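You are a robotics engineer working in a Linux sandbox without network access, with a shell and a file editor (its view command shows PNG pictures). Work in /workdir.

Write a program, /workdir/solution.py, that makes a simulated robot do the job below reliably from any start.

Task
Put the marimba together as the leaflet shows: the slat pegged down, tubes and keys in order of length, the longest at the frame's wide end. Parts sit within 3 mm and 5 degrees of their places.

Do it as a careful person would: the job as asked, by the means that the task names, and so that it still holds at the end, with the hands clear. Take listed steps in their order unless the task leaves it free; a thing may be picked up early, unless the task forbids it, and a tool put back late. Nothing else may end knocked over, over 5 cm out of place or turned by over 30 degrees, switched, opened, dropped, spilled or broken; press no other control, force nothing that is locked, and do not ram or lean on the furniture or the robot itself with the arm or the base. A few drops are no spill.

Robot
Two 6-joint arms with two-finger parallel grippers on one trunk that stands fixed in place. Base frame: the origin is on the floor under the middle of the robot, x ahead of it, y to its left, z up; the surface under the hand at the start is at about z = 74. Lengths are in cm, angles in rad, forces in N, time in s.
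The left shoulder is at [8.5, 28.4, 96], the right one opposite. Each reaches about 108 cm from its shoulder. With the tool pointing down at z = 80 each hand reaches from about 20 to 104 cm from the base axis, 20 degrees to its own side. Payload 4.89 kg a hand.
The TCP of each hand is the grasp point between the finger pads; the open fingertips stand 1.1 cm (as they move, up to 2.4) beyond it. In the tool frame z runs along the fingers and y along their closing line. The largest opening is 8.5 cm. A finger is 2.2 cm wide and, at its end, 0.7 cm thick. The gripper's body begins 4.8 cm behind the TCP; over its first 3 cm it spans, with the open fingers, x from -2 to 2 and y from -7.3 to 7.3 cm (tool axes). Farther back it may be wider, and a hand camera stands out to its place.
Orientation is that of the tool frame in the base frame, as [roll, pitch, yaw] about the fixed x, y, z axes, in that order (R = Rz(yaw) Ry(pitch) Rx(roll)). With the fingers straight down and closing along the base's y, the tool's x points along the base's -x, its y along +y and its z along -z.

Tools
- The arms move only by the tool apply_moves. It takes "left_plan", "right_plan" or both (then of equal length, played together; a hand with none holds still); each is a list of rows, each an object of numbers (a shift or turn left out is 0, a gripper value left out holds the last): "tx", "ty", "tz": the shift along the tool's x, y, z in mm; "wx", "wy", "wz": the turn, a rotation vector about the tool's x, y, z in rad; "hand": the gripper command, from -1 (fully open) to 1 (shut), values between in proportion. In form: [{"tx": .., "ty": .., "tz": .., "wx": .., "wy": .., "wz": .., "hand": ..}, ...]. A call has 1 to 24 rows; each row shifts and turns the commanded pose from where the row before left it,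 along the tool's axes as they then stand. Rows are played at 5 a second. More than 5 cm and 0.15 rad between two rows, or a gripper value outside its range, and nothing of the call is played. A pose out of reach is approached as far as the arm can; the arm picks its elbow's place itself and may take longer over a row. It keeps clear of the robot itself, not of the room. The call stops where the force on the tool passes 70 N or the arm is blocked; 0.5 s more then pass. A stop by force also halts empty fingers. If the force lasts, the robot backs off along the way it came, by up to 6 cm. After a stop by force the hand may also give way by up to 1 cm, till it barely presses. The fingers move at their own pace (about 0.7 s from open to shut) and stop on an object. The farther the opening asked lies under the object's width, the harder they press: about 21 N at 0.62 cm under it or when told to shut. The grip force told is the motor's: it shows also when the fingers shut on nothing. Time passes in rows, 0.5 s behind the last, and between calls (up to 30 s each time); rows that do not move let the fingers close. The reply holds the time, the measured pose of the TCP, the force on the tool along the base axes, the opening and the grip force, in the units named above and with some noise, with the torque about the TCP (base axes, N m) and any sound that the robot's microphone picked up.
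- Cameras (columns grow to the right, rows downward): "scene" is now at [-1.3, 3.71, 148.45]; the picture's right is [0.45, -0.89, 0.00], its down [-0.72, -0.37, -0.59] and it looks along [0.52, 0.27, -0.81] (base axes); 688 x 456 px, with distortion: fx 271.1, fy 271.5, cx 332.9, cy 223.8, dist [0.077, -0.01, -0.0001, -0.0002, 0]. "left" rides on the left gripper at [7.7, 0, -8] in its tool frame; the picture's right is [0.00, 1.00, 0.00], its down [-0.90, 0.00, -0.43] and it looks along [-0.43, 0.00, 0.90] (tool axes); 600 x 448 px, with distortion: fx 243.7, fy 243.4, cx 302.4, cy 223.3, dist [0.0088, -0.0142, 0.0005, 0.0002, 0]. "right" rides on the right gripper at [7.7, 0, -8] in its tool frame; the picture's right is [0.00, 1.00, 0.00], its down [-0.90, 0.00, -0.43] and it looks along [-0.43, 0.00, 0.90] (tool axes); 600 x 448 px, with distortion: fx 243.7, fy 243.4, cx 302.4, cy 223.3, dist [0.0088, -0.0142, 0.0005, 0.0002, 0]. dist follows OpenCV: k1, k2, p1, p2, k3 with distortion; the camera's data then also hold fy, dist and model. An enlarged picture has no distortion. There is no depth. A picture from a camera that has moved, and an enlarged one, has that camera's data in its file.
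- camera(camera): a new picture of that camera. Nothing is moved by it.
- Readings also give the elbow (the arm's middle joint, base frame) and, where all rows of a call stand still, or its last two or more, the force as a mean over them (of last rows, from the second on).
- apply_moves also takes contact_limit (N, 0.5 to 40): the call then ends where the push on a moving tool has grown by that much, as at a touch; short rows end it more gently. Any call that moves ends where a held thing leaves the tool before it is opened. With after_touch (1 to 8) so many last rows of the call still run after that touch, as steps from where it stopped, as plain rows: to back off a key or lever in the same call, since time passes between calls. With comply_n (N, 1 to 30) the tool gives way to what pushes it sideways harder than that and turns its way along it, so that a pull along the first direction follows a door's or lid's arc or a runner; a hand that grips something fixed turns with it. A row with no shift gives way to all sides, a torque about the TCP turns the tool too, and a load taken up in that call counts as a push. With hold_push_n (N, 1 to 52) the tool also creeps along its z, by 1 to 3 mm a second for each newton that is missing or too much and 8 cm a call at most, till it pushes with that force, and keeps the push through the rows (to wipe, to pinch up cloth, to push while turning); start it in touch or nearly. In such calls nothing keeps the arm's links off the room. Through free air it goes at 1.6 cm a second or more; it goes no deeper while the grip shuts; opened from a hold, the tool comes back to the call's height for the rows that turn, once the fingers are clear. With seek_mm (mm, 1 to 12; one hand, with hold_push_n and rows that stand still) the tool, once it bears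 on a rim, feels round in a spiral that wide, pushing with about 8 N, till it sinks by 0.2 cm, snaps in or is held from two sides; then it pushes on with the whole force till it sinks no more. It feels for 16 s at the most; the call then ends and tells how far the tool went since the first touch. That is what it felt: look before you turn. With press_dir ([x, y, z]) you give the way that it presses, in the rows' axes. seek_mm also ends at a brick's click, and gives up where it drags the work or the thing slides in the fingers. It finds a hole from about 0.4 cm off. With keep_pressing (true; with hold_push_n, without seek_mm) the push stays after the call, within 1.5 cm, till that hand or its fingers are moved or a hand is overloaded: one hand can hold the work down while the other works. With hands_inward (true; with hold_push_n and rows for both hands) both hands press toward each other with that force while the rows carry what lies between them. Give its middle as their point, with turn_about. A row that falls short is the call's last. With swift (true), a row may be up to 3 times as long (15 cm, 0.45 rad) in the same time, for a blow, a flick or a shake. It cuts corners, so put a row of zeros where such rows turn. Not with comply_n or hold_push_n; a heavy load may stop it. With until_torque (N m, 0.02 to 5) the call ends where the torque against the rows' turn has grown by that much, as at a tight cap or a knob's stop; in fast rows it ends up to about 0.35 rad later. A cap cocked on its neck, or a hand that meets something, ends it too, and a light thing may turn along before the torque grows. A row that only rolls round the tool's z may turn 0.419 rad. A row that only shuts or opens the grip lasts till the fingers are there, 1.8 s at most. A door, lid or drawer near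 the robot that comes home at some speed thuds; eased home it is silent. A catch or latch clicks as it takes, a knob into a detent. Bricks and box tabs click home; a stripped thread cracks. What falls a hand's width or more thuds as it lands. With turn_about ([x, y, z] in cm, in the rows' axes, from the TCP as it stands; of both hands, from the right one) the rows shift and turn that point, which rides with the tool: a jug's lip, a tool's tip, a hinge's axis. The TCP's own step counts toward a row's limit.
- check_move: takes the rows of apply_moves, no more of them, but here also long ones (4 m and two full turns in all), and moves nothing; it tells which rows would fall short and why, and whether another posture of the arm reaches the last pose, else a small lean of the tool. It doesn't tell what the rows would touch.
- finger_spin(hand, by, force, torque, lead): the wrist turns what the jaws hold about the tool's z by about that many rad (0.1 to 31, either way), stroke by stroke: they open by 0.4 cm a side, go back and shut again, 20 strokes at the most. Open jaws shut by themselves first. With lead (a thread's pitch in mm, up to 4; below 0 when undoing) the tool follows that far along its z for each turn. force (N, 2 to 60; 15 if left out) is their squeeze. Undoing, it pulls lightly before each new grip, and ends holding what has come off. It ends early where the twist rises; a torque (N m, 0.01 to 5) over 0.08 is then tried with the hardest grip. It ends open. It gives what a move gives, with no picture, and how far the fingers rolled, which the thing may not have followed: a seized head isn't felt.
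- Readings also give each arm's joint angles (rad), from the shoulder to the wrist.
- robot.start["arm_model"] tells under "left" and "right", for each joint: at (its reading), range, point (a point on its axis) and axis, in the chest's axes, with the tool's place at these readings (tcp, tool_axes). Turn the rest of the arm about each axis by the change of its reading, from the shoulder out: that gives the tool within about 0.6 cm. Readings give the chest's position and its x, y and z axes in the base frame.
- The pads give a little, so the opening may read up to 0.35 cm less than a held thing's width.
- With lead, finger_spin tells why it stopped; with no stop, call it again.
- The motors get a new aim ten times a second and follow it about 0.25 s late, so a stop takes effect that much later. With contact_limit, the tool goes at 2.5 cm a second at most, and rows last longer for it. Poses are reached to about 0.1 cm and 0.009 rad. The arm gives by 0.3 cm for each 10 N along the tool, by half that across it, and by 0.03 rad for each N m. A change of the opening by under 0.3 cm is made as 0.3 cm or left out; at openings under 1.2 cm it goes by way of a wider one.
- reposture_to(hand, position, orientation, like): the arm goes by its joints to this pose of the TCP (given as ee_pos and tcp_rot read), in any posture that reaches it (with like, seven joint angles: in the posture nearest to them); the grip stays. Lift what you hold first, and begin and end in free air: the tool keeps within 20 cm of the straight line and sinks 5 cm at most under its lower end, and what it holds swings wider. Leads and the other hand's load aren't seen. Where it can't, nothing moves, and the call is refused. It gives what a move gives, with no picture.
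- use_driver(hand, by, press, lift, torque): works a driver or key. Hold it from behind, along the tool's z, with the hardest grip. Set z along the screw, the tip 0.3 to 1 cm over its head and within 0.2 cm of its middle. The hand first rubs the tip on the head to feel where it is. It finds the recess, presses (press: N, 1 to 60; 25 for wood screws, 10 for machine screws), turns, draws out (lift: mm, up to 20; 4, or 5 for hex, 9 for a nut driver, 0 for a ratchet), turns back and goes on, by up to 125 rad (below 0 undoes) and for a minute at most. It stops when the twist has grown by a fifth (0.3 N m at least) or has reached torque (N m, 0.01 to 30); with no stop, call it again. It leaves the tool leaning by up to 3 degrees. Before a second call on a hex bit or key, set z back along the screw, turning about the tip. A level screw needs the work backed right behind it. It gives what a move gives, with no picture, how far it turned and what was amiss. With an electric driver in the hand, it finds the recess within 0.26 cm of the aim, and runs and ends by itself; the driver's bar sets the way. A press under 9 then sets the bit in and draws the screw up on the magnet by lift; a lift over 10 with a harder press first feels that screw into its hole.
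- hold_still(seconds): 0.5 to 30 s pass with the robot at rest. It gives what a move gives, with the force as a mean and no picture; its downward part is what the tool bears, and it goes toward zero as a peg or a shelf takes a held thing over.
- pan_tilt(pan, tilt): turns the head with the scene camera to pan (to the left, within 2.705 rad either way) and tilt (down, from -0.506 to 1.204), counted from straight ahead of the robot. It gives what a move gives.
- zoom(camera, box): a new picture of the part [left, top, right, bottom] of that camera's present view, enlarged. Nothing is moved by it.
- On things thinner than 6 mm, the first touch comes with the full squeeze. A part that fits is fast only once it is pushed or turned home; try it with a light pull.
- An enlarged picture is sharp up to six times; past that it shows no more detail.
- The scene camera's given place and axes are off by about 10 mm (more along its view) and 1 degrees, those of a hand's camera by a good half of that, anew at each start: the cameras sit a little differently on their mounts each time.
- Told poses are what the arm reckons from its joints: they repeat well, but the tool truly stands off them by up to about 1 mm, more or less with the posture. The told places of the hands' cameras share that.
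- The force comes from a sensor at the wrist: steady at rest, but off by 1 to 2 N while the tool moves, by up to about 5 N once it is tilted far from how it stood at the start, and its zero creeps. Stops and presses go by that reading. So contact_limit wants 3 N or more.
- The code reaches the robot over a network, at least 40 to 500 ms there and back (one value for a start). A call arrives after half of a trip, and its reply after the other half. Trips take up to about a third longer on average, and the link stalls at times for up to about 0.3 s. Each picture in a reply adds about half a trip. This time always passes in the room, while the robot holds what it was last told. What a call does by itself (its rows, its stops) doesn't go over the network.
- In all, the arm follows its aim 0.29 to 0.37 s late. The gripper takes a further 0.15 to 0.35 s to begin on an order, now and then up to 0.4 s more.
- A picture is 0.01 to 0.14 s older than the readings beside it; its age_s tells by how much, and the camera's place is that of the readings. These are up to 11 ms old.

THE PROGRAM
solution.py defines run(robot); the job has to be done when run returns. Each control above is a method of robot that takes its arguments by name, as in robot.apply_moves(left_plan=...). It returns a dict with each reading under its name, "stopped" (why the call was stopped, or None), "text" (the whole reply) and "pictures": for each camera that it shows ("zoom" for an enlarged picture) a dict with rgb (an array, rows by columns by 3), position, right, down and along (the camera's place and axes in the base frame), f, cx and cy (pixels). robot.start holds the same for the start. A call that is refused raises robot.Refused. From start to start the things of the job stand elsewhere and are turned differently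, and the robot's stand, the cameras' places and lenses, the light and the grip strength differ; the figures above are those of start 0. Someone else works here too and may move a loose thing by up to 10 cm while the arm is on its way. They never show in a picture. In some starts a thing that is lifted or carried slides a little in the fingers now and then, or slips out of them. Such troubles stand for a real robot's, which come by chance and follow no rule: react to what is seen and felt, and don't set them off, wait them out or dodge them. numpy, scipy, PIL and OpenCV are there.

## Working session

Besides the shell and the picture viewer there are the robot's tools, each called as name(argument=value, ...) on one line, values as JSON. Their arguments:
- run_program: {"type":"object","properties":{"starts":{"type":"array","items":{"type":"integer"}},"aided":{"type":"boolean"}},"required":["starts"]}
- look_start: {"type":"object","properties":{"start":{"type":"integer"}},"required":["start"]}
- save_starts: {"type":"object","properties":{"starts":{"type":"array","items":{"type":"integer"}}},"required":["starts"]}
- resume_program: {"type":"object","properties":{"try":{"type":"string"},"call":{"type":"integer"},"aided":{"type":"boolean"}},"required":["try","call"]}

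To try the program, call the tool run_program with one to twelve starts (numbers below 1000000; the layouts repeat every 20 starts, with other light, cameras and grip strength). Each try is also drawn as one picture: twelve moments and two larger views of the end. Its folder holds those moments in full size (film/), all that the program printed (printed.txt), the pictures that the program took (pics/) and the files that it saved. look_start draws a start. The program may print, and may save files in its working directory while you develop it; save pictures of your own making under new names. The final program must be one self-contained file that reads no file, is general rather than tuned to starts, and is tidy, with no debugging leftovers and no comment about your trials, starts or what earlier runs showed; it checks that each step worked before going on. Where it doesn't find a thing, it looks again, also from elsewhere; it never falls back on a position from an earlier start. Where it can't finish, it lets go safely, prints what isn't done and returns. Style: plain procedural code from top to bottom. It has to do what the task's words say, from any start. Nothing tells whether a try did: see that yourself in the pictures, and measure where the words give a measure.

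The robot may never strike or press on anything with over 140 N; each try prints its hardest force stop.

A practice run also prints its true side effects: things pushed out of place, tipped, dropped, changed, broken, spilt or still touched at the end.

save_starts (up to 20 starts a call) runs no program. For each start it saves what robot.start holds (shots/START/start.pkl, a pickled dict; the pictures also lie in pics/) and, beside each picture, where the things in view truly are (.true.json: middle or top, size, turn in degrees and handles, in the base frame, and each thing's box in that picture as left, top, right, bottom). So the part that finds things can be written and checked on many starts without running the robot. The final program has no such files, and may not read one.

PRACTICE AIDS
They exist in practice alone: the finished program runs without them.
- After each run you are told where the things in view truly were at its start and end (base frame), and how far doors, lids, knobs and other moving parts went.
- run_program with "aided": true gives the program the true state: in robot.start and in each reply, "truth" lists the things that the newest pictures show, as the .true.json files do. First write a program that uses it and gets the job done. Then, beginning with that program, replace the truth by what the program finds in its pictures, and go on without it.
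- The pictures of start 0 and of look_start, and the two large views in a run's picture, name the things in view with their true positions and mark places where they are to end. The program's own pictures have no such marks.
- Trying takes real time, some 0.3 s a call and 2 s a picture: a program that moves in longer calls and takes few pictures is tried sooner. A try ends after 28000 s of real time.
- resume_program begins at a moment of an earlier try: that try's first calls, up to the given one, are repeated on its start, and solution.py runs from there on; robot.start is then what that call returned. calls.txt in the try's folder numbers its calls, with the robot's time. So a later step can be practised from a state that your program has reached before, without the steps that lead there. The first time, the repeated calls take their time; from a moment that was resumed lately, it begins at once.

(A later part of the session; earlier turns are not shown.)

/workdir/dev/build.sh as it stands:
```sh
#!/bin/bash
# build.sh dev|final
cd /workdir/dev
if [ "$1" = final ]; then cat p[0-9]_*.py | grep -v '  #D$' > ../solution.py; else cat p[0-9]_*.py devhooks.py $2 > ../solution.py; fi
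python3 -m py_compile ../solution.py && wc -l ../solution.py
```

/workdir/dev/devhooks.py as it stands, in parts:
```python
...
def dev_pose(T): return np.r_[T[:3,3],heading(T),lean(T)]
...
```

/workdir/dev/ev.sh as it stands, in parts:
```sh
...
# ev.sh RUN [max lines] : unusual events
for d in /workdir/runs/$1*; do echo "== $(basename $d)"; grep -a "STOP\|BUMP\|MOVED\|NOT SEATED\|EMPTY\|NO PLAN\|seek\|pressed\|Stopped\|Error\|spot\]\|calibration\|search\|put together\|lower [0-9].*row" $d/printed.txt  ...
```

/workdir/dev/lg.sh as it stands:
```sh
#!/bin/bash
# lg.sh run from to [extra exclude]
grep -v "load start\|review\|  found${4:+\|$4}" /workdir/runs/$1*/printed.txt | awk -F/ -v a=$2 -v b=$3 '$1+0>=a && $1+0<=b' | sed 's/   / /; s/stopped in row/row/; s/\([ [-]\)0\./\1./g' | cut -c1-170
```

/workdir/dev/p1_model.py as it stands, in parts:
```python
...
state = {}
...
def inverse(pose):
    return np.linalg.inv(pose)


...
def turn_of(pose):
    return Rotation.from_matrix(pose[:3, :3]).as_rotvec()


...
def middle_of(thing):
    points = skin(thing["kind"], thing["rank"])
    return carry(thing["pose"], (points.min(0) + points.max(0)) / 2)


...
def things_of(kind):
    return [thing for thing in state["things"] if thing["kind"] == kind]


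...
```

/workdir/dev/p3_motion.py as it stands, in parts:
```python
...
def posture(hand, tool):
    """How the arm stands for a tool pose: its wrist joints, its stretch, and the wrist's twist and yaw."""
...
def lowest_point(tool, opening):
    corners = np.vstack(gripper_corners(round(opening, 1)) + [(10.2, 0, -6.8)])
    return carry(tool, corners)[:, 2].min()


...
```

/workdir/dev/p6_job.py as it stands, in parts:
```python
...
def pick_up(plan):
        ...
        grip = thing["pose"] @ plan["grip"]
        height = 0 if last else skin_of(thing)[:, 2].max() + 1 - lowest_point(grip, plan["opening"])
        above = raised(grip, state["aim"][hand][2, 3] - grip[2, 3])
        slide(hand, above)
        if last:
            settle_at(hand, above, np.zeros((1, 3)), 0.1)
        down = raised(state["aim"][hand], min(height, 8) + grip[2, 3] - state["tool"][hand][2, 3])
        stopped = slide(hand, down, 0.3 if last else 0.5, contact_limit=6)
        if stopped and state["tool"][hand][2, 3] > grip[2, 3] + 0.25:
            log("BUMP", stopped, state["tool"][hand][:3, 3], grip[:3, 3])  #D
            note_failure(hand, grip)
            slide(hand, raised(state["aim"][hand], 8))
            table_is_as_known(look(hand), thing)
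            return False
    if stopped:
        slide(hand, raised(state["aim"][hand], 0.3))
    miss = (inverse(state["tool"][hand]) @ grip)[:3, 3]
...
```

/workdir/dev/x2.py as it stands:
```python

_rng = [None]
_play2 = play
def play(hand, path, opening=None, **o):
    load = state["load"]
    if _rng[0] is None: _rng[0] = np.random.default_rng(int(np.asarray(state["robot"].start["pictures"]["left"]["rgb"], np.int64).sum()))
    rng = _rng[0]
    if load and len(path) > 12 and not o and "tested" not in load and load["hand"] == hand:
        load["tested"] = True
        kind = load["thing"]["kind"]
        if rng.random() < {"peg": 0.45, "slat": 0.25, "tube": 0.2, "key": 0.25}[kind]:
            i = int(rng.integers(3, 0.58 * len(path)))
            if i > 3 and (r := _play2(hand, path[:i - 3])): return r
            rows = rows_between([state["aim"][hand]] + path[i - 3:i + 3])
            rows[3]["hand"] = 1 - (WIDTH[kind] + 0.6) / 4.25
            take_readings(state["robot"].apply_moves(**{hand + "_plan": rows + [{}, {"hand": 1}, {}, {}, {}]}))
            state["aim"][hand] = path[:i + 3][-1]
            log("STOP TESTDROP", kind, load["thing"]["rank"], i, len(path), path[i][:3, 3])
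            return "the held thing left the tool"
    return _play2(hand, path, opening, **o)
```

```bash
cd /workdir/runs; for d in 0{16,17,19,20,21,27,28}_*; do [ -f $d/printed.txt ] && awk -v d=$d '/ PLAN /{s=$0; sub(/.*seat\]|.*spot\]/,"",s); gsub(/[][]/,"",s); split(s,a," "); on=($3=="peg" && (a[5]>0.45 || a[6]>0.9 || a[6]<-0.9)); if(on) printf "\n%s %s c%s o%s %s tilt %s hold %s %s", d,$1,$6,$7,($0~/spot/?"spot":"seat"),a[5],a[6],a[8]} on&&/gripped/{printf " | grip %s %s %s %s",$3,$4,$5,$6} on&&/BUMP|left the tool|TESTDROP|SEATED/{printf " %s %s",$2,$3; on=0}' $d/printed.txt; done 2>/dev/null; echo; ls 018_start1677 019* 020* | head -30; grep -n "" 018_start1677/calls.txt | sed -n '120,150p' | cut -c1-150
```

```text
016_start11 101/27 c4.18 o3.10 seat tilt 0.79 hold 1.81 4.47 | grip 1.56 [0.02 -0.01 -0.01] NOT SEATED
016_start37 100/26 c4.18 o2.60 seat tilt 0.94 hold 1.41 4.73 | grip 1.56 [-0.01 0.02 0.04] SEATED peg
017_start31 90/26 c4.25 o3.10 seat tilt 0.79 hold 1.81 4.47 | grip 1.56 [-0.03 -0.07 -0.00] SEATED peg
027_start57 133/31 c4.07 o2.20 seat tilt 0.94 hold 1.41 4.73 | grip 1.56 [0.05 -0.02 0.05] SEATED peg
028_start46 135/31 c1.67 o3.10 spot tilt 0.00 hold 3.35 1.87 | grip 1.56 [-0.10 -0.03 -0.01]
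028_start46 154/34 c0.99 o3.10 seat tilt 0.78 hold 1.81 4.47 | grip 1.56 [0.01 -0.01 -0.01] STOP TESTDROP
028_start46 291/59 c2.28 o3.10 spot tilt 0.01 hold 3.35 1.87 | grip 1.56 [-0.01 -0.03 0.05] STOP TESTDROP
028_start46 309/63 c2.03 o3.10 spot tilt 0.01 hold 3.35 1.87 | grip 1.56 [0.02 -0.02 0.03]
028_start46 331/66 c0.75 o3.10 seat tilt 0.78 hold 1.81 4.47 | grip 1.56 [0.00 -0.04 -0.06] SEATED peg
028_start49 171/40 c6.59 o3.10 spot tilt 0.26 hold 3.35 1.87 | grip 1.60 [0.02 0.05 -0.05] STOP TESTDROP
028_start49 190/44 c5.40 o3.10 spot tilt 0.00 hold 3.35 1.87 | grip 1.56 [-0.03 -0.04 0.01] STOP TESTDROP
028_start49 209/48 c1.52 o3.10 spot tilt 0.00 hold 3.35 1.87 | grip 1.56 [-0.11 -0.06 -0.05]
028_start49 230/51 c2.60 o3.10 seat tilt 0.78 hold 1.81 4.47 | grip 1.56 [-0.03 -0.02 -0.05] STOP TESTDROP
028_start50 139/34 c7.07 o2.20 seat tilt 1.05 hold 1.03 4.94 | grip 1.48 [-0.66 0.00 0.35] STOP left
028_start57 90/26 c4.11 o2.20 seat tilt 0.93 hold 1.41 4.73 | grip 1.56 [-0.03 0.04 -0.08] SEATED peg
018_start1677:
calls.txt
film
film.png
pics
printed.txt
solution.py

019_start1677:
calls.txt
film
film.png
pics
printed.txt
solution.py

020_start1677:
calls.txt
film
film.png
pics
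printed.txt
solution.py
120:120 344.9 s apply_moves
121:121 348.2 s apply_moves
122:122 348.8 s camera
123:123 356.4 s apply_moves
124:124 356.9 s camera
125:125 364.7 s apply_moves
126:126 365.2 s camera
127:127 372.4 s apply_moves
128:128 373.0 s camera
129:129 385.0 s apply_moves
130:130 390.8 s apply_moves
131:131 391.4 s camera
132:132 397.3 s apply_moves
133:133 397.8 s camera
134:134 406.1 s apply_moves
135:135 411.8 s apply_moves
136:136 412.3 s camera
137:137 421.3 s apply_moves
138:138 426.8 s apply_moves
139:139 427.3 s camera
140:140 436.4 s apply_moves
141:141 439.9 s apply_moves
142:142 440.4 s camera
143:143 447.8 s apply_moves
144:144 448.4 s camera
145:145 456.2 s apply_moves
146:146 456.8 s camera
147:147 464.2 s apply_moves
148:148 464.9 s camera
149:149 477.0 s apply_moves
150:150 482.7 s apply_moves
```

```bash
cd /workdir/runs; sed -n '139,166p' 028_start50/calls.txt | tr '\n' ';'; echo; cd ../dev; grep -a "^1[45][0-9]/" ../runs/028_start50/printed.txt | grep -a "peg\|STOP\|RESYNC\|BUMP" | cut -c1-170; python3 vw.py 028_start50 r 35 36 37 38
```

```text
139 322.6 s apply_moves;140 328.2 s apply_moves;141 329.2 s apply_moves;142 330.7 s hold_still;143 336.3 s apply_moves;144 340.0 s apply_moves;145 341.4 s hold_still;146 341.6 s camera;147 343.2 s apply_moves;148 344.6 s hold_still;149 348.0 s apply_moves;150 349.4 s hold_still;151 349.6 s camera;152 351.1 s apply_moves;153 352.5 s hold_still;154 353.9 s apply_moves;155 355.3 s hold_still;156 358.5 s apply_moves;157 359.9 s hold_still;158 361.9 s apply_moves;159 363.3 s hold_still;160 365.3 s apply_moves;161 366.7 s hold_still;162 372.4 s apply_moves;163 377.9 s apply_moves;164 380.9 s apply_moves;165 382.3 s hold_still;166 382.5 s camera;
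146/35   review peg 0 0.89 90 0.06 [0.01 0.25 0.00] err[-0.09 0.11 0.00]
151/36   review peg 0 0.98 90 0.00 [-0.02 -0.02 0.01] err[-0.11 0.09 0.00]
```

View /workdir/pics/a.jpg

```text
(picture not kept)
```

```bash
cd /workdir/dev; sed -n '110,140p' ../runs/028_start50/calls.txt | awk '{printf "%s:%s:%s ",$1,$2,substr($4,1,1)}'; echo; cat > t15.py <<'E'
exec(open('/workdir/dev/vw.py').read())
for n in range(29,39):
    v=getv('028_start50',n); h=v['hand']; a,t=state['aim'][h],state['tool'][h]
    print(n,h,'aim',a[:3,3],'tool',t[:3,3],'view',v['tool'][:3,3],'dturn',100*turn_of(t@inverse(a)),state['force'][h],'low',round(lowest_point(t,2.2),2))
    if n==36: print(posture(h,t)); print([ (dev_pose(p['pose']),middle_of(p)) for p in things_of('peg')])
E
python3 t15.py; ./lg.sh 028_start50 114 139 " frame \|WORLD"
```

```text
110:253.1:a 111:255.1:a 112:257.0:a 113:258.9:a 114:262.5:a 115:264.7:a 116:267.5:a 117:272.3:a 118:272.4:c 119:277.5:a 120:277.7:c 121:284.4:a 122:284.6:c 123:286.1:a 124:289.6:a 125:289.8:c 126:291.3:a 127:293.8:a 128:296.0:a 129:297.9:a 130:302.2:a 131:302.3:c 132:303.8:a 133:309.4:a 134:312.6:a 135:313.9:a 136:315.3:a 137:317.9:a 138:319.9:a 139:322.6:a 140:328.2:a 
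29 right aim [ 49.54 -12.55  81.75] tool [ 49.55 -12.51  81.58] view [ 49.53 -12.52  81.54] dturn [ 0.77 -0.29 -0.35] [-0.15  0.04  0.17] low 79.0
30 right aim [ 52.94  -7.47 107.  ] tool [ 52.9   -7.59 106.82] view [ 52.92  -7.59 106.79] dturn [0.16 0.   0.16] [-0.06 -0.24 -0.42] low 104.41
31 right aim [ 57.94 -16.47 107.  ] tool [ 57.88 -16.56 106.79] view [ 57.86 -16.58 106.76] dturn [ 0.33 -0.09 -0.04] [-0.02  0.57  0.05] low 104.38
32 right aim [43.17 -9.01 93.  ] tool [43.15 -9.02 92.83] view [43.16 -9.02 92.82] dturn [ 0.46 -0.08 -0.3 ] [ 0.38 -0.15  0.29] low 90.42
33 right aim [43.19 -8.93 87.14] tool [43.16 -8.92 86.98] view [43.16 -8.9  86.98] dturn [ 0.46 -0.08 -0.3 ] [-0.1   0.09  1.01] low 84.57
34 right aim [ 40.98  12.78 102.64] tool [ 41.01  12.72 102.58] view [ 41.    12.74 102.54] dturn [ 0.47  0.18 -0.18] [-0.24  0.38  0.26] low 100.17
35 left aim [41.01 -5.71 84.37] tool [40.88 -5.54 83.97] view [40.85 -5.61 83.93] dturn [ 0.64  0.06 -0.33] [ 3.31 -4.58  1.55] low 81.8
36 left aim [41.01 -5.42 79.16] tool [40.89 -5.27 78.77] view [40.86 -5.34 78.74] dturn [ 0.6   0.23 -0.5 ] [ 3.08 -4.8   1.7 ] low 76.6
{'joints': array([[ 20.74, -11.13,  90.83],
       [ 16.17,  -3.06,  87.1 ],
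       [ 27.82,   3.55,  87.1 ]]), 'radius': np.float64(55.14550397185187), 'stretch': np.float64(45.0988968621969), 'twist': np.float64(-2.0240476911129965), 'yaw': np.float64(-2.8630747167633266)}
[(array([55.21, 38.56, 82.77,  0.12,  0.  ]), array([55.21, 38.55, 84.96])), (array([45.61, -4.08, 74.8 , -2.86,  1.57]), array([43.51, -4.69, 74.8 ]))]
37 left aim [59.88 -0.22 96.2 ] tool [59.83 -0.14 96.62] view [59.8  -0.2  96.58] dturn [ 0.76  0.01 -0.09] [ 1.6   0.43 -1.65] low 93.99
38 left aim [59.85 -0.31 90.54] tool [59.8  -0.18 90.88] view [59.81 -0.24 90.84] dturn [ 0.23 -0.48 -0.44] [ 2.04  0.95 -1.72] low 88.25
114/29 STOP TESTDROP peg 0 8 23 [51.16 -10.19 96.67]
114/29 EMPTY HAND False
118/30 search {'peg'} [52.94 -7.47 33 0] [[0]]
120/31 search {'peg'} [57.94 -16.47 33 .80] [[]]
120/31 PLAN tube 2 right .01 4.50 [spot] [43.17 -9.01 85.00 .52 .00] [-.00 .00 11.00]
128/33 gripped 2.85 [-.03 -.01 .04] [-.14 .03 .84]
131/34 load .87 err[.03 -.09 -.01]
131/34 misfit .09 17.50 .01 [-.07 -.06 17.50]
136/34 hover .70 [.05 .09 .00]
137/34 lower -.30 -.00 [-.50 .50 1.00] row 10 (right hand)
139/34 PLAN peg 0 left 7.07 2.20 [name kind rank seat] [41.01 -5.71 76.37 -2.85 1.05] [1.03 .00 4.94]
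```

```bash
cd /workdir/dev; python3 - <<'E'
s=open('p6_job.py').read()
a='''        if stopped and state["tool"][hand][2, 3] > grip[2, 3] + 0.25:'''
assert a in s
s=s.replace(a,'''        if (stopped or last) and state["tool"][hand][2, 3] > grip[2, 3] + 0.25:''')
open('p6_job.py','w').write(s)
E
grep -ah "gripped" ../runs/0{16,17,27,28}_*/printed.txt | tr -d '[]' | awk '{print $6}' | sort -n | sed -n '1,2p;$p' | tr '\n' ' '; grep -ah "gripped" ../runs/0{16,17,27,28}_*/printed.txt | tr -d '[]' | awk '$6>0.17{n++}END{print n, NR}'
./build.sh dev x2.py
```

```text
-0.11 -0.10 2.18 3 551
1941 ../solution.py
```

run_program(starts=[49,50,42,47], aided=true)

```text
start 49: the program ran to its end; ended at 1938 s after 649 calls; force stops 0; side effects: marimba tube on the floor; picture: runs/029_start49/film.png
truly, at the start (base frame, cm): marimba frame middle [49.8, 23.8, 81.7], turned -99.0 degrees; tube slat middle [28.8, 22.8, 74.4], turned -82.0 degrees; slat peg middle [35.4, -4.5, 76.1], turned -132.0 degrees; slat peg middle [40.1, -16.4, 76.2], turned 72.0 degrees; longest bamboo tube middle [29.7, -5.3, 79.8], turned -89.0 degrees; longest marimba key middle [50.1, 59.1, 74.5], turned 2.0 degrees; second longest bamboo tube middle [26.1, 69.6, 79.3], turned -10.0 degrees; second longest marimba key middle [34.5, 64.8, 74.5], turned 9.0 degrees; third longest bamboo tube middle [40.6, -1.9, 78.9], turned -88.0 degrees; third longest marimba key middle [62.1, 59.9, 74.5], turned -23.0 degrees; middle bamboo tube middle [29.9, 46.5, 78.4], turned 86.0 degrees; middle marimba key middle [51.4, -12.2, 74.5], turned -2.0 degrees; third shortest bamboo tube middle [34.3, -27.2, 78.0], turned -137.0 degrees; third shortest marimba key middle [43.0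, 63.0, 74.5], turned 3.0 degrees; second shortest bamboo tube middle [27.7, 61.0, 77.5], turned 100.0 degrees; second shortest marimba key middle [58.8, -9.5, 74.5], turned 8.0 degrees
truly, at the end (base frame, cm): marimba frame middle [49.8, 23.8, 81.7], turned -99.0 degrees; tube slat middle [49.8, 23.8, 84.9], turned -99.0 degrees; slat peg middle [47.1, 5.6, 84.9], turned -24.0 degrees; slat peg middle [52.6, 42.0, 84.9], turned 77.0 degrees; longest bamboo tube middle [52.0, 38.0, 81.4], turned -112.0 degrees; longest marimba key middle [50.1, 59.1, 74.5], turned 2.0 degrees; third longest bamboo tube middle [40.6, -1.9, 78.9], turned -88.0 degrees; third longest marimba key middle [62.1, 59.9, 74.5], turned -23.0 degrees; middle marimba key middle [51.4, -12.2, 74.5], turned -2.0 degrees; third shortest bamboo tube middle [34.3, -27.2, 78.0], turned -137.0 degrees; third shortest marimba key middle [43.0, 63.0, 74.5], turned 3.0 degrees; second shortest marimba key middle [58.8, -9.5, 74.5], turned 8.0 degrees; shortest bamboo tube middle [31.2, -11.5, 77.1], turned 159.0 degrees; shortest marimba key middle [45.8, -6.8, 74.5], turned 1.0 degrees

start 50: the program ran to its end; ended at 1755 s after 858 calls; force stops 0; side effects: none; picture: runs/029_start50/film.png
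truly, at the start (base frame, cm): marimba frame middle [57.4, 20.4, 81.7], turned -83.0 degrees; tube slat middle [38.3, 23.9, 74.4], turned -84.0 degrees; slat peg middle [48.6, -6.7, 76.1], turned -79.0 degrees; slat peg middle [49.6, -12.3, 76.1], turned -161.0 degrees; longest bamboo tube middle [38.2, 0.1, 79.8], turned 31.0 degrees; longest marimba key middle [63.6, 57.8, 74.5], turned -2.0 degrees; second longest bamboo tube middle [43.6, 63.0, 79.3], turned 178.0 degrees; second longest marimba key middle [49.3, 53.6, 74.5], turned 0.0 degrees; third longest bamboo tube middle [43.2, -8.8, 78.9], turned 30.0 degrees; third longest marimba key middle [76.6, 53.6, 74.5], turned 2.0 degrees; middle bamboo tube middle [36.3, 48.0, 78.4], turned -15.0 degrees; middle marimba key middle [60.5, -13.0, 74.5], turned 2.0 degrees; third shortest bamboo tube middle [41.7, -33.0, 78.0], turned -12.0 degrees; third shortest marimba key middle [56.3, 52.5, 74.5], turned 16.0 degrees; second shortest bamboo tube middle [43.7, 49.8, 77.5], turned 27.0 degrees; second shortest marimba key middle [71.2, -15.5, 74.5], turned -20.0 degrees
truly, at the end (base frame, cm): marimba frame middle [57.4, 20.4, 81.7], turned -83.0 degrees; tube slat middle [57.5, 20.3, 84.9], turned -83.0 degrees; slat peg middle [55.3, 38.6, 84.9], turned -94.0 degrees; slat peg middle [59.6, 2.1, 84.9], turned 109.0 degrees; longest bamboo tube middle [55.8, 34.6, 81.4], turned 7.0 degrees; longest marimba key middle [55.8, 34.6, 88.2], turned -83.0 degrees; second longest bamboo tube middle [56.5, 29.9, 81.8], turned 130.0 degrees; second longest marimba key middle [56.3, 29.9, 88.2], turned -83.0 degrees; third longest bamboo tube middle [57.0, 25.0, 82.3], turned 66.0 degrees; third longest marimba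 key middle [56.8, 25.1, 88.2], turned -83.0 degrees; middle bamboo tube middle [57.5, 20.3, 82.7], turned 5.0 degrees; middle marimba key middle [57.4, 20.3, 88.2], turned -83.0 degrees; third shortest bamboo tube middle [58.0, 15.5, 83.2], turned 9.0 degrees; third shortest marimba key middle [58.0, 15.5, 88.2], turned 97.0 degrees; second shortest bamboo tube middle [58.6, 10.7, 83.6], turned 48.0 degrees; second shortest marimba key middle [58.5, 10.9, 88.2], turned -83.0 degrees

start 42: the program ran to its end; ended at 1350 s after 621 calls; force stops 0; side effects: none; picture: runs/029_start42/film.png
truly, at the start (base frame, cm): marimba frame middle [62.1, 16.3, 81.7], turned -83.0 degrees; tube slat middle [44.7, 15.5, 74.4], turned -94.0 degrees; slat peg middle [55.2, -17.0, 76.1], turned 151.0 degrees; slat peg middle [48.2, -30.6, 76.1], turned 95.0 degrees; longest bamboo tube middle [44.5, -12.9, 79.8], turned -62.0 degrees; longest marimba key middle [65.6, 53.0, 74.5], turned 0.0 degrees; second longest bamboo tube middle [44.6, 57.9, 79.3], turned 4.0 degrees; second longest marimba key middle [52.7, 57.3, 74.5], turned -178.0 degrees; third longest bamboo tube middle [52.3, -9.6, 78.9], turned -44.0 degrees; third longest marimba key middle [81.6, 51.4, 74.5], turned -84.0 degrees; middle bamboo tube middle [41.5, 40.6, 78.4], turned -99.0 degrees; middle marimba key middle [66.8, -20.7, 74.5], turned 5.0 degrees; third shortest bamboo tube middle [42.5, -31.3, 78.0], turned 155.0 degrees; third shortest marimba key middle [60.2, 51.1, 74.5], turned -3.0 degrees; second shortest bamboo tube middle [42.1, 47.4, 77.5], turned -157.0 degrees; second shortest marimba key middle [72.5, -14.8, 74.5], turned -2.0 degrees
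truly, at the end (base frame, cm): marimba frame middle [62.2, 16.3, 81.7], turned -83.0 degrees; tube slat middle [62.3, 16.3, 84.9], turned -83.0 degrees; slat peg middle [60.0, 34.5, 84.9], turned -119.0 degrees; slat peg middle [64.5, -1.9, 84.9], turned 86.0 degrees; longest bamboo tube middle [60.5, 30.7, 81.4], turned 115.0 degrees; longest marimba key middle [60.5, 30.6, 88.2], turned 97.0 degrees; second longest bamboo tube middle [61.1, 25.8, 81.8], turned 26.0 degrees; second longest marimba key middle [61.0, 25.7, 88.2], turned 97.0 degrees; third longest bamboo tube middle [61.7, 21.0, 82.3], turned -52.0 degrees; third longest marimba key middle [61.5, 20.9, 88.2], turned -83.0 degrees; middle bamboo tube middle [62.2, 16.2, 82.7], turned -77.0 degrees; middle marimba key middle [62.2, 16.3, 88.2], turned -83.0 degrees; third shortest bamboo tube middle [62.9, 11.5, 83.2], turned 149.0 degrees; third shortest marimba key middle [62.9, 11.4, 88.2], turned -83.0 degrees; second shortest bamboo tube middle [63.5, 6.7, 83.6], turned -135.0 degrees; second shortest marimba key middle [63.5, 6.8, 88.2], turned -83.0 degrees

start 47: the program ran to its end; ended at 2293 s after 949 calls; force stops 0; side effects: none; picture: runs/029_start47/film.png
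truly, at the start (base frame, cm): marimba frame middle [61.8, 20.1, 81.7], turned -74.0 degrees; tube slat middle [41.5, 22.5, 74.4], turned -93.0 degrees; slat peg middle [45.3, -15.9, 76.1], turned -95.0 degrees; slat peg middle [58.0, -32.8, 76.1], turned -13.0 degrees; longest bamboo tube middle [42.3, -6.8, 79.8], turned 49.0 degrees; longest marimba key middle [61.0, 54.5, 74.5], turned 0.0 degrees; second longest bamboo tube middle [38.3, 68.0, 79.3], turned 31.0 degrees; second longest marimba key middle [48.6, 59.8, 74.5], turned 179.0 degrees; third longest bamboo tube middle [49.0, -5.8, 78.9], turned -158.0 degrees; third longest marimba key middle [79.6, 54.4, 74.5], turned 94.0 degrees; middle bamboo tube middle [36.4, 48.7, 78.4], turned -99.0 degrees; middle marimba key middle [62.0, -12.3, 74.5], turned -4.0 degrees; third shortest bamboo tube middle [41.1, -20.8, 78.0], turned 177.0 degrees; third shortest marimba key middle [54.9, 57.1, 74.5], turned 177.0 degrees; second shortest bamboo tube middle [41.9, 60.8, 77.5], turned -42.0 degrees; second shortest marimba key middle [70.5, -14.7, 74.5], turned 11.0 degrees
truly, at the end (base frame, cm): marimba frame middle [71.5, -1.2, 81.7], turned -62.0 degrees; tube slat middle [71.5, -1.1, 84.9], turned -62.0 degrees; slat peg middle [62.8, 15.1, 84.9], turned -6.0 degrees; slat peg middle [80.1, -17.4, 84.9], turned -93.0 degrees; longest bamboo tube middle [64.7, 11.7, 81.4], turned 31.0 degrees; longest marimba key middle [64.8, 11.4, 88.2], turned -62.0 degrees; second longest bamboo tube middle [67.0, 7.4, 81.8], turned 87.0 degrees; second longest marimba key middle [66.9, 7.1, 88.2], turned 118.0 degrees; third longest bamboo tube middle [69.1, 3.2, 82.3], turned -146.0 degrees; third longest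 marimba key middle [69.1, 2.9, 88.2], turned 118.0 degrees; middle bamboo tube middle [71.4, -1.1, 82.7], turned -56.0 degrees; middle marimba key middle [71.5, -1.4, 88.2], turned -62.0 degrees; third shortest bamboo tube middle [73.7, -5.3, 83.2], turned -171.0 degrees; third shortest marimba key middle [73.6, -5.4, 88.2], turned 118.0 degrees; second shortest bamboo tube middle [76.0, -9.5, 83.6], turned -12.0 degrees; second shortest marimba key middle [66.1, -28.5, 75.5], turned 136.0 degrees
```

```bash
cd /workdir/dev; ./build.sh final >/dev/null; for s in 47; do echo "== $s"; grep -a "STOP\|BUMP\|MOVED\|NOT SEATED\|NO PLAN\|Stopped\|Error\|spot\]\|found frame\|frame 0\.[0-6]\|^[6-9][0-9][0-9].*found key" ../runs/029_start$s/printed.txt | sed 's/   / /; s/stopped in row/row/; s/\([ [-]\)0\./\1./g; s/; the commanded pose is now the measured one//' | cut -c1-150 | tail -52; done; for s in 49 50 42; do echo "== $s" $(grep -a "TESTDROP\|SWEEP\|BUMP\|left the\|Stopped" ../runs/029_start$s/printed.txt | awk '{print $1,$3,$4,$5";"}'); done
```

```text
== 47
3/1 found frame 0 .85 [62.03 20.16 81.60] .00 err[.23 .06 -.10]
97/24 STOP TESTDROP peg 0 10 25 [48.39 -.56 96.81]
119/28 STOP TESTDROP peg 0 9 29 [57.75 -20.58 96.71]
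175/35 PLAN key 6 right .91 4.50 [spot] [55.16 -10.88 76.53 1.58 .00] [1.20 .00 2.53]
239/44 frame .61 [-.01 .11 -.15] err[-.03 -.01 -.22]
250/45 frame .56 [.01 -.08 -.13] err[-.03 -.09 -.20]
257/46 frame .61 [-.05 .08 -.16] err[-.07 -.01 -.23]
281/47 frame .61 [.00 .17 -.01] err[.02 -.05 -.09]
286/48 frame .67 [.02 .03 .01] err[.03 -.02 -.06]
302/52 frame .68 [.02 -.01 .04] err[.01 -.03 -.04]
306/53 frame .69 [-.02 .01 .03] err[-.01 -.02 -.05]
311/54 frame .67 [-.01 -.01 .01] err[-.02 -.03 -.06]
678/109 STOP TESTDROP key 4 7 22 [55.69 53.30 94.30]
685/111 found key 4 .96 [56.22 52.91 74.50] .00 err[.02 -.09 .00]
697/113 STOP TESTDROP key 4 9 21 [58.23 41.75 94.23]
708/116 found key 4 .86 [54.05 39.39 75.76] .18 err[-.05 -.01 .26]
722/119 frame .03 [.04 -.02 -.09] err[-9.97 21.48 -.17]
727/121 found frame 0 .79 [71.66 -1.11 81.62] .00 err[-.04 -.01 -.08]
728/121 STOP left out of reach [48.51 34.84 101.45 .06 1.09] [44.66 39.51 84.56 -.10 1.32] 3.04 [-.90 1.80 .30]
729/121 STOP left out of reach [48.52 34.85 101.45 .06 1.09] [44.66 39.51 76.56 -.10 1.32] 3.04 [-1.10 1.80 .60]
735/123 found key 4 .96 [50.46 35.10 74.50] .00 err[-.04 -.00 .00]
757/128 NO PLAN key 6
764/130 found key 5 .94 [76.19 -28.38 74.50] .00 err[-.01 -.08 .00]
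775/132 STOP TESTDROP key 5 9 18 [76.24 -20.28 94.13]
788/137 found key 5 .73 [68.44 -30.21 75.46] 1.54 err[-.06 -.11 -.04]
788/137 NO PLAN key 6
788/137 STOP SWEEP right [72.02 -30.88 76.85 -.00 .25] [67.63 -29.90 76.85 -.00 .25]
801/140 found key 5 .73 [85.46 -26.18 75.06] 1.05 err[19.36 2.32 -.44]
801/140 NO PLAN key 6
816/147 found key 5 .71 [59.40 3.43 89.72] .02 err[-6.70 31.93 14.22]
819/148 MOVED [[key 5]]
827/150 found key 5 .70 [91.57 11.90 89.94] .27 err[25.47 40.40 14.44]
827/150 NO PLAN key 6
864/164 found key 5 .86 [94.20 -5.17 88.97] .72 err[28.10 23.33 13.47]
864/164 NO PLAN key 6
868/166 found key 5 .67 [76.08 20.35 74.90] .05 err[9.98 48.85 -.60]
872/167 MOVED [[key 5]]
887/174 found key 5 .73 [62.52 9.01 86.35] .10 err[-3.58 37.51 10.85]
887/174 NO PLAN key 6
891/176 found key 5 .65 [65.62 -27.70 76.60] .20 err[-.48 .80 1.10]
894/177 MOVED [[key 5]]
901/180 found key 5 .78 [85.65 -26.14 74.72] 1.03 err[19.55 2.36 -.78]
901/180 NO PLAN key 6
909/184 found key 5 .62 [75.20 7.70 88.75] .08 err[9.10 36.20 13.25]
913/185 MOVED [[key 5]]
931/190 found key 5 .63 [66.14 -28.70 75.40] .23 err[.04 -.20 -.10]
934/191 MOVED [[key 5]]
942/194 found key 5 .77 [85.73 -25.94 74.57] 1.02 err[19.63 2.56 -.93]
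942/194 NO PLAN key 6
948/196 found key 5 .68 [75.33 7.69 88.77] .07 err[9.23 36.19 13.27]
Stopped: key 6 cannot be brought to its place
== 49 43/16 TESTDROP slat 0; 65/20 TESTDROP slat 0; 152/37 TESTDROP peg 0; 175/41 TESTDROP peg 0; 199/45 TESTDROP peg 0; 312/60 TESTDROP tube 1; Stopped: 2 cannot be;
== 50 124/29 TESTDROP peg 0; 321/53 TESTDROP tube 1; 338/57 TESTDROP tube 1; 625/102 TESTDROP key 1; 707/116 TESTDROP key 3; 821/135 TESTDROP key 6;
== 42 76/23 left stopped in; 175/39 TESTDROP tube 0; 304/63 TESTDROP tube 4; 421/83 TESTDROP key 0;
```

```bash
cd /workdir/dev; ./lg.sh 029_start47 697 736 "WORLD"; python3 vw.py 029_start47 r 117 118 119 120
```

```text
697/113 STOP TESTDROP key 4 9 21 [58.23 41.75 94.23]
697/113 EMPTY HAND False
703/114 search {'key'} [59.57 34.20 33 0] [[4]]
705/114 RESYNC [.27 -.25 .51] [-1.06 -.90 .64]
706/115 search {'key'} [64.57 25.20 33 .80] [[4]]
708/116 search {'key'} [64.57 43.20 33 -.80] [[]]
708/116 PLAN key 4 left 12.86 4.50 [name kind rank seat] [46.29 39.37 77.04 .02 .30] [-7.07 .00 3.75]
710/116 RESYNC [-.11 .32 -.38] [-.90 .74 1.23]
718/118 gripped 3.04 [-.03 -.01 -.05] [-.45 .70 .59]
722/119 load .86 err[-.26 -.15 .43]
722/119 frame .03 [.04 -.02 -.09] err[-9.97 21.48 -.17]
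724/119 RESYNC [.02 -.37 .54] [-1.36 .70 .36]
725/120 search [frame] [61.69 20.41 33 0] [[0]]
727/121 search [frame] [66.69 11.41 33 .80] [[]]
727/121 EMPTY HAND True
728/121 STOP left out of reach [48.51 34.84 101.45 .06 1.09] [44.66 39.51 84.56 -.10 1.32] 3.04 [-.90 1.80 .30]
729/121 STOP left out of reach [48.52 34.85 101.45 .06 1.09] [44.66 39.51 76.56 -.10 1.32] 3.04 [-1.10 1.80 .60]
733/122 search {'key'} [57.29 35.97 33 0] [[4]]
735/123 search {'key'} [62.29 26.97 33 .80] [[]]
735/123 PLAN key 4 left 2.41 4.50 [name kind rank seat] [50.46 35.10 76.53 .70 .00] [-.00 .00 2.53]
```

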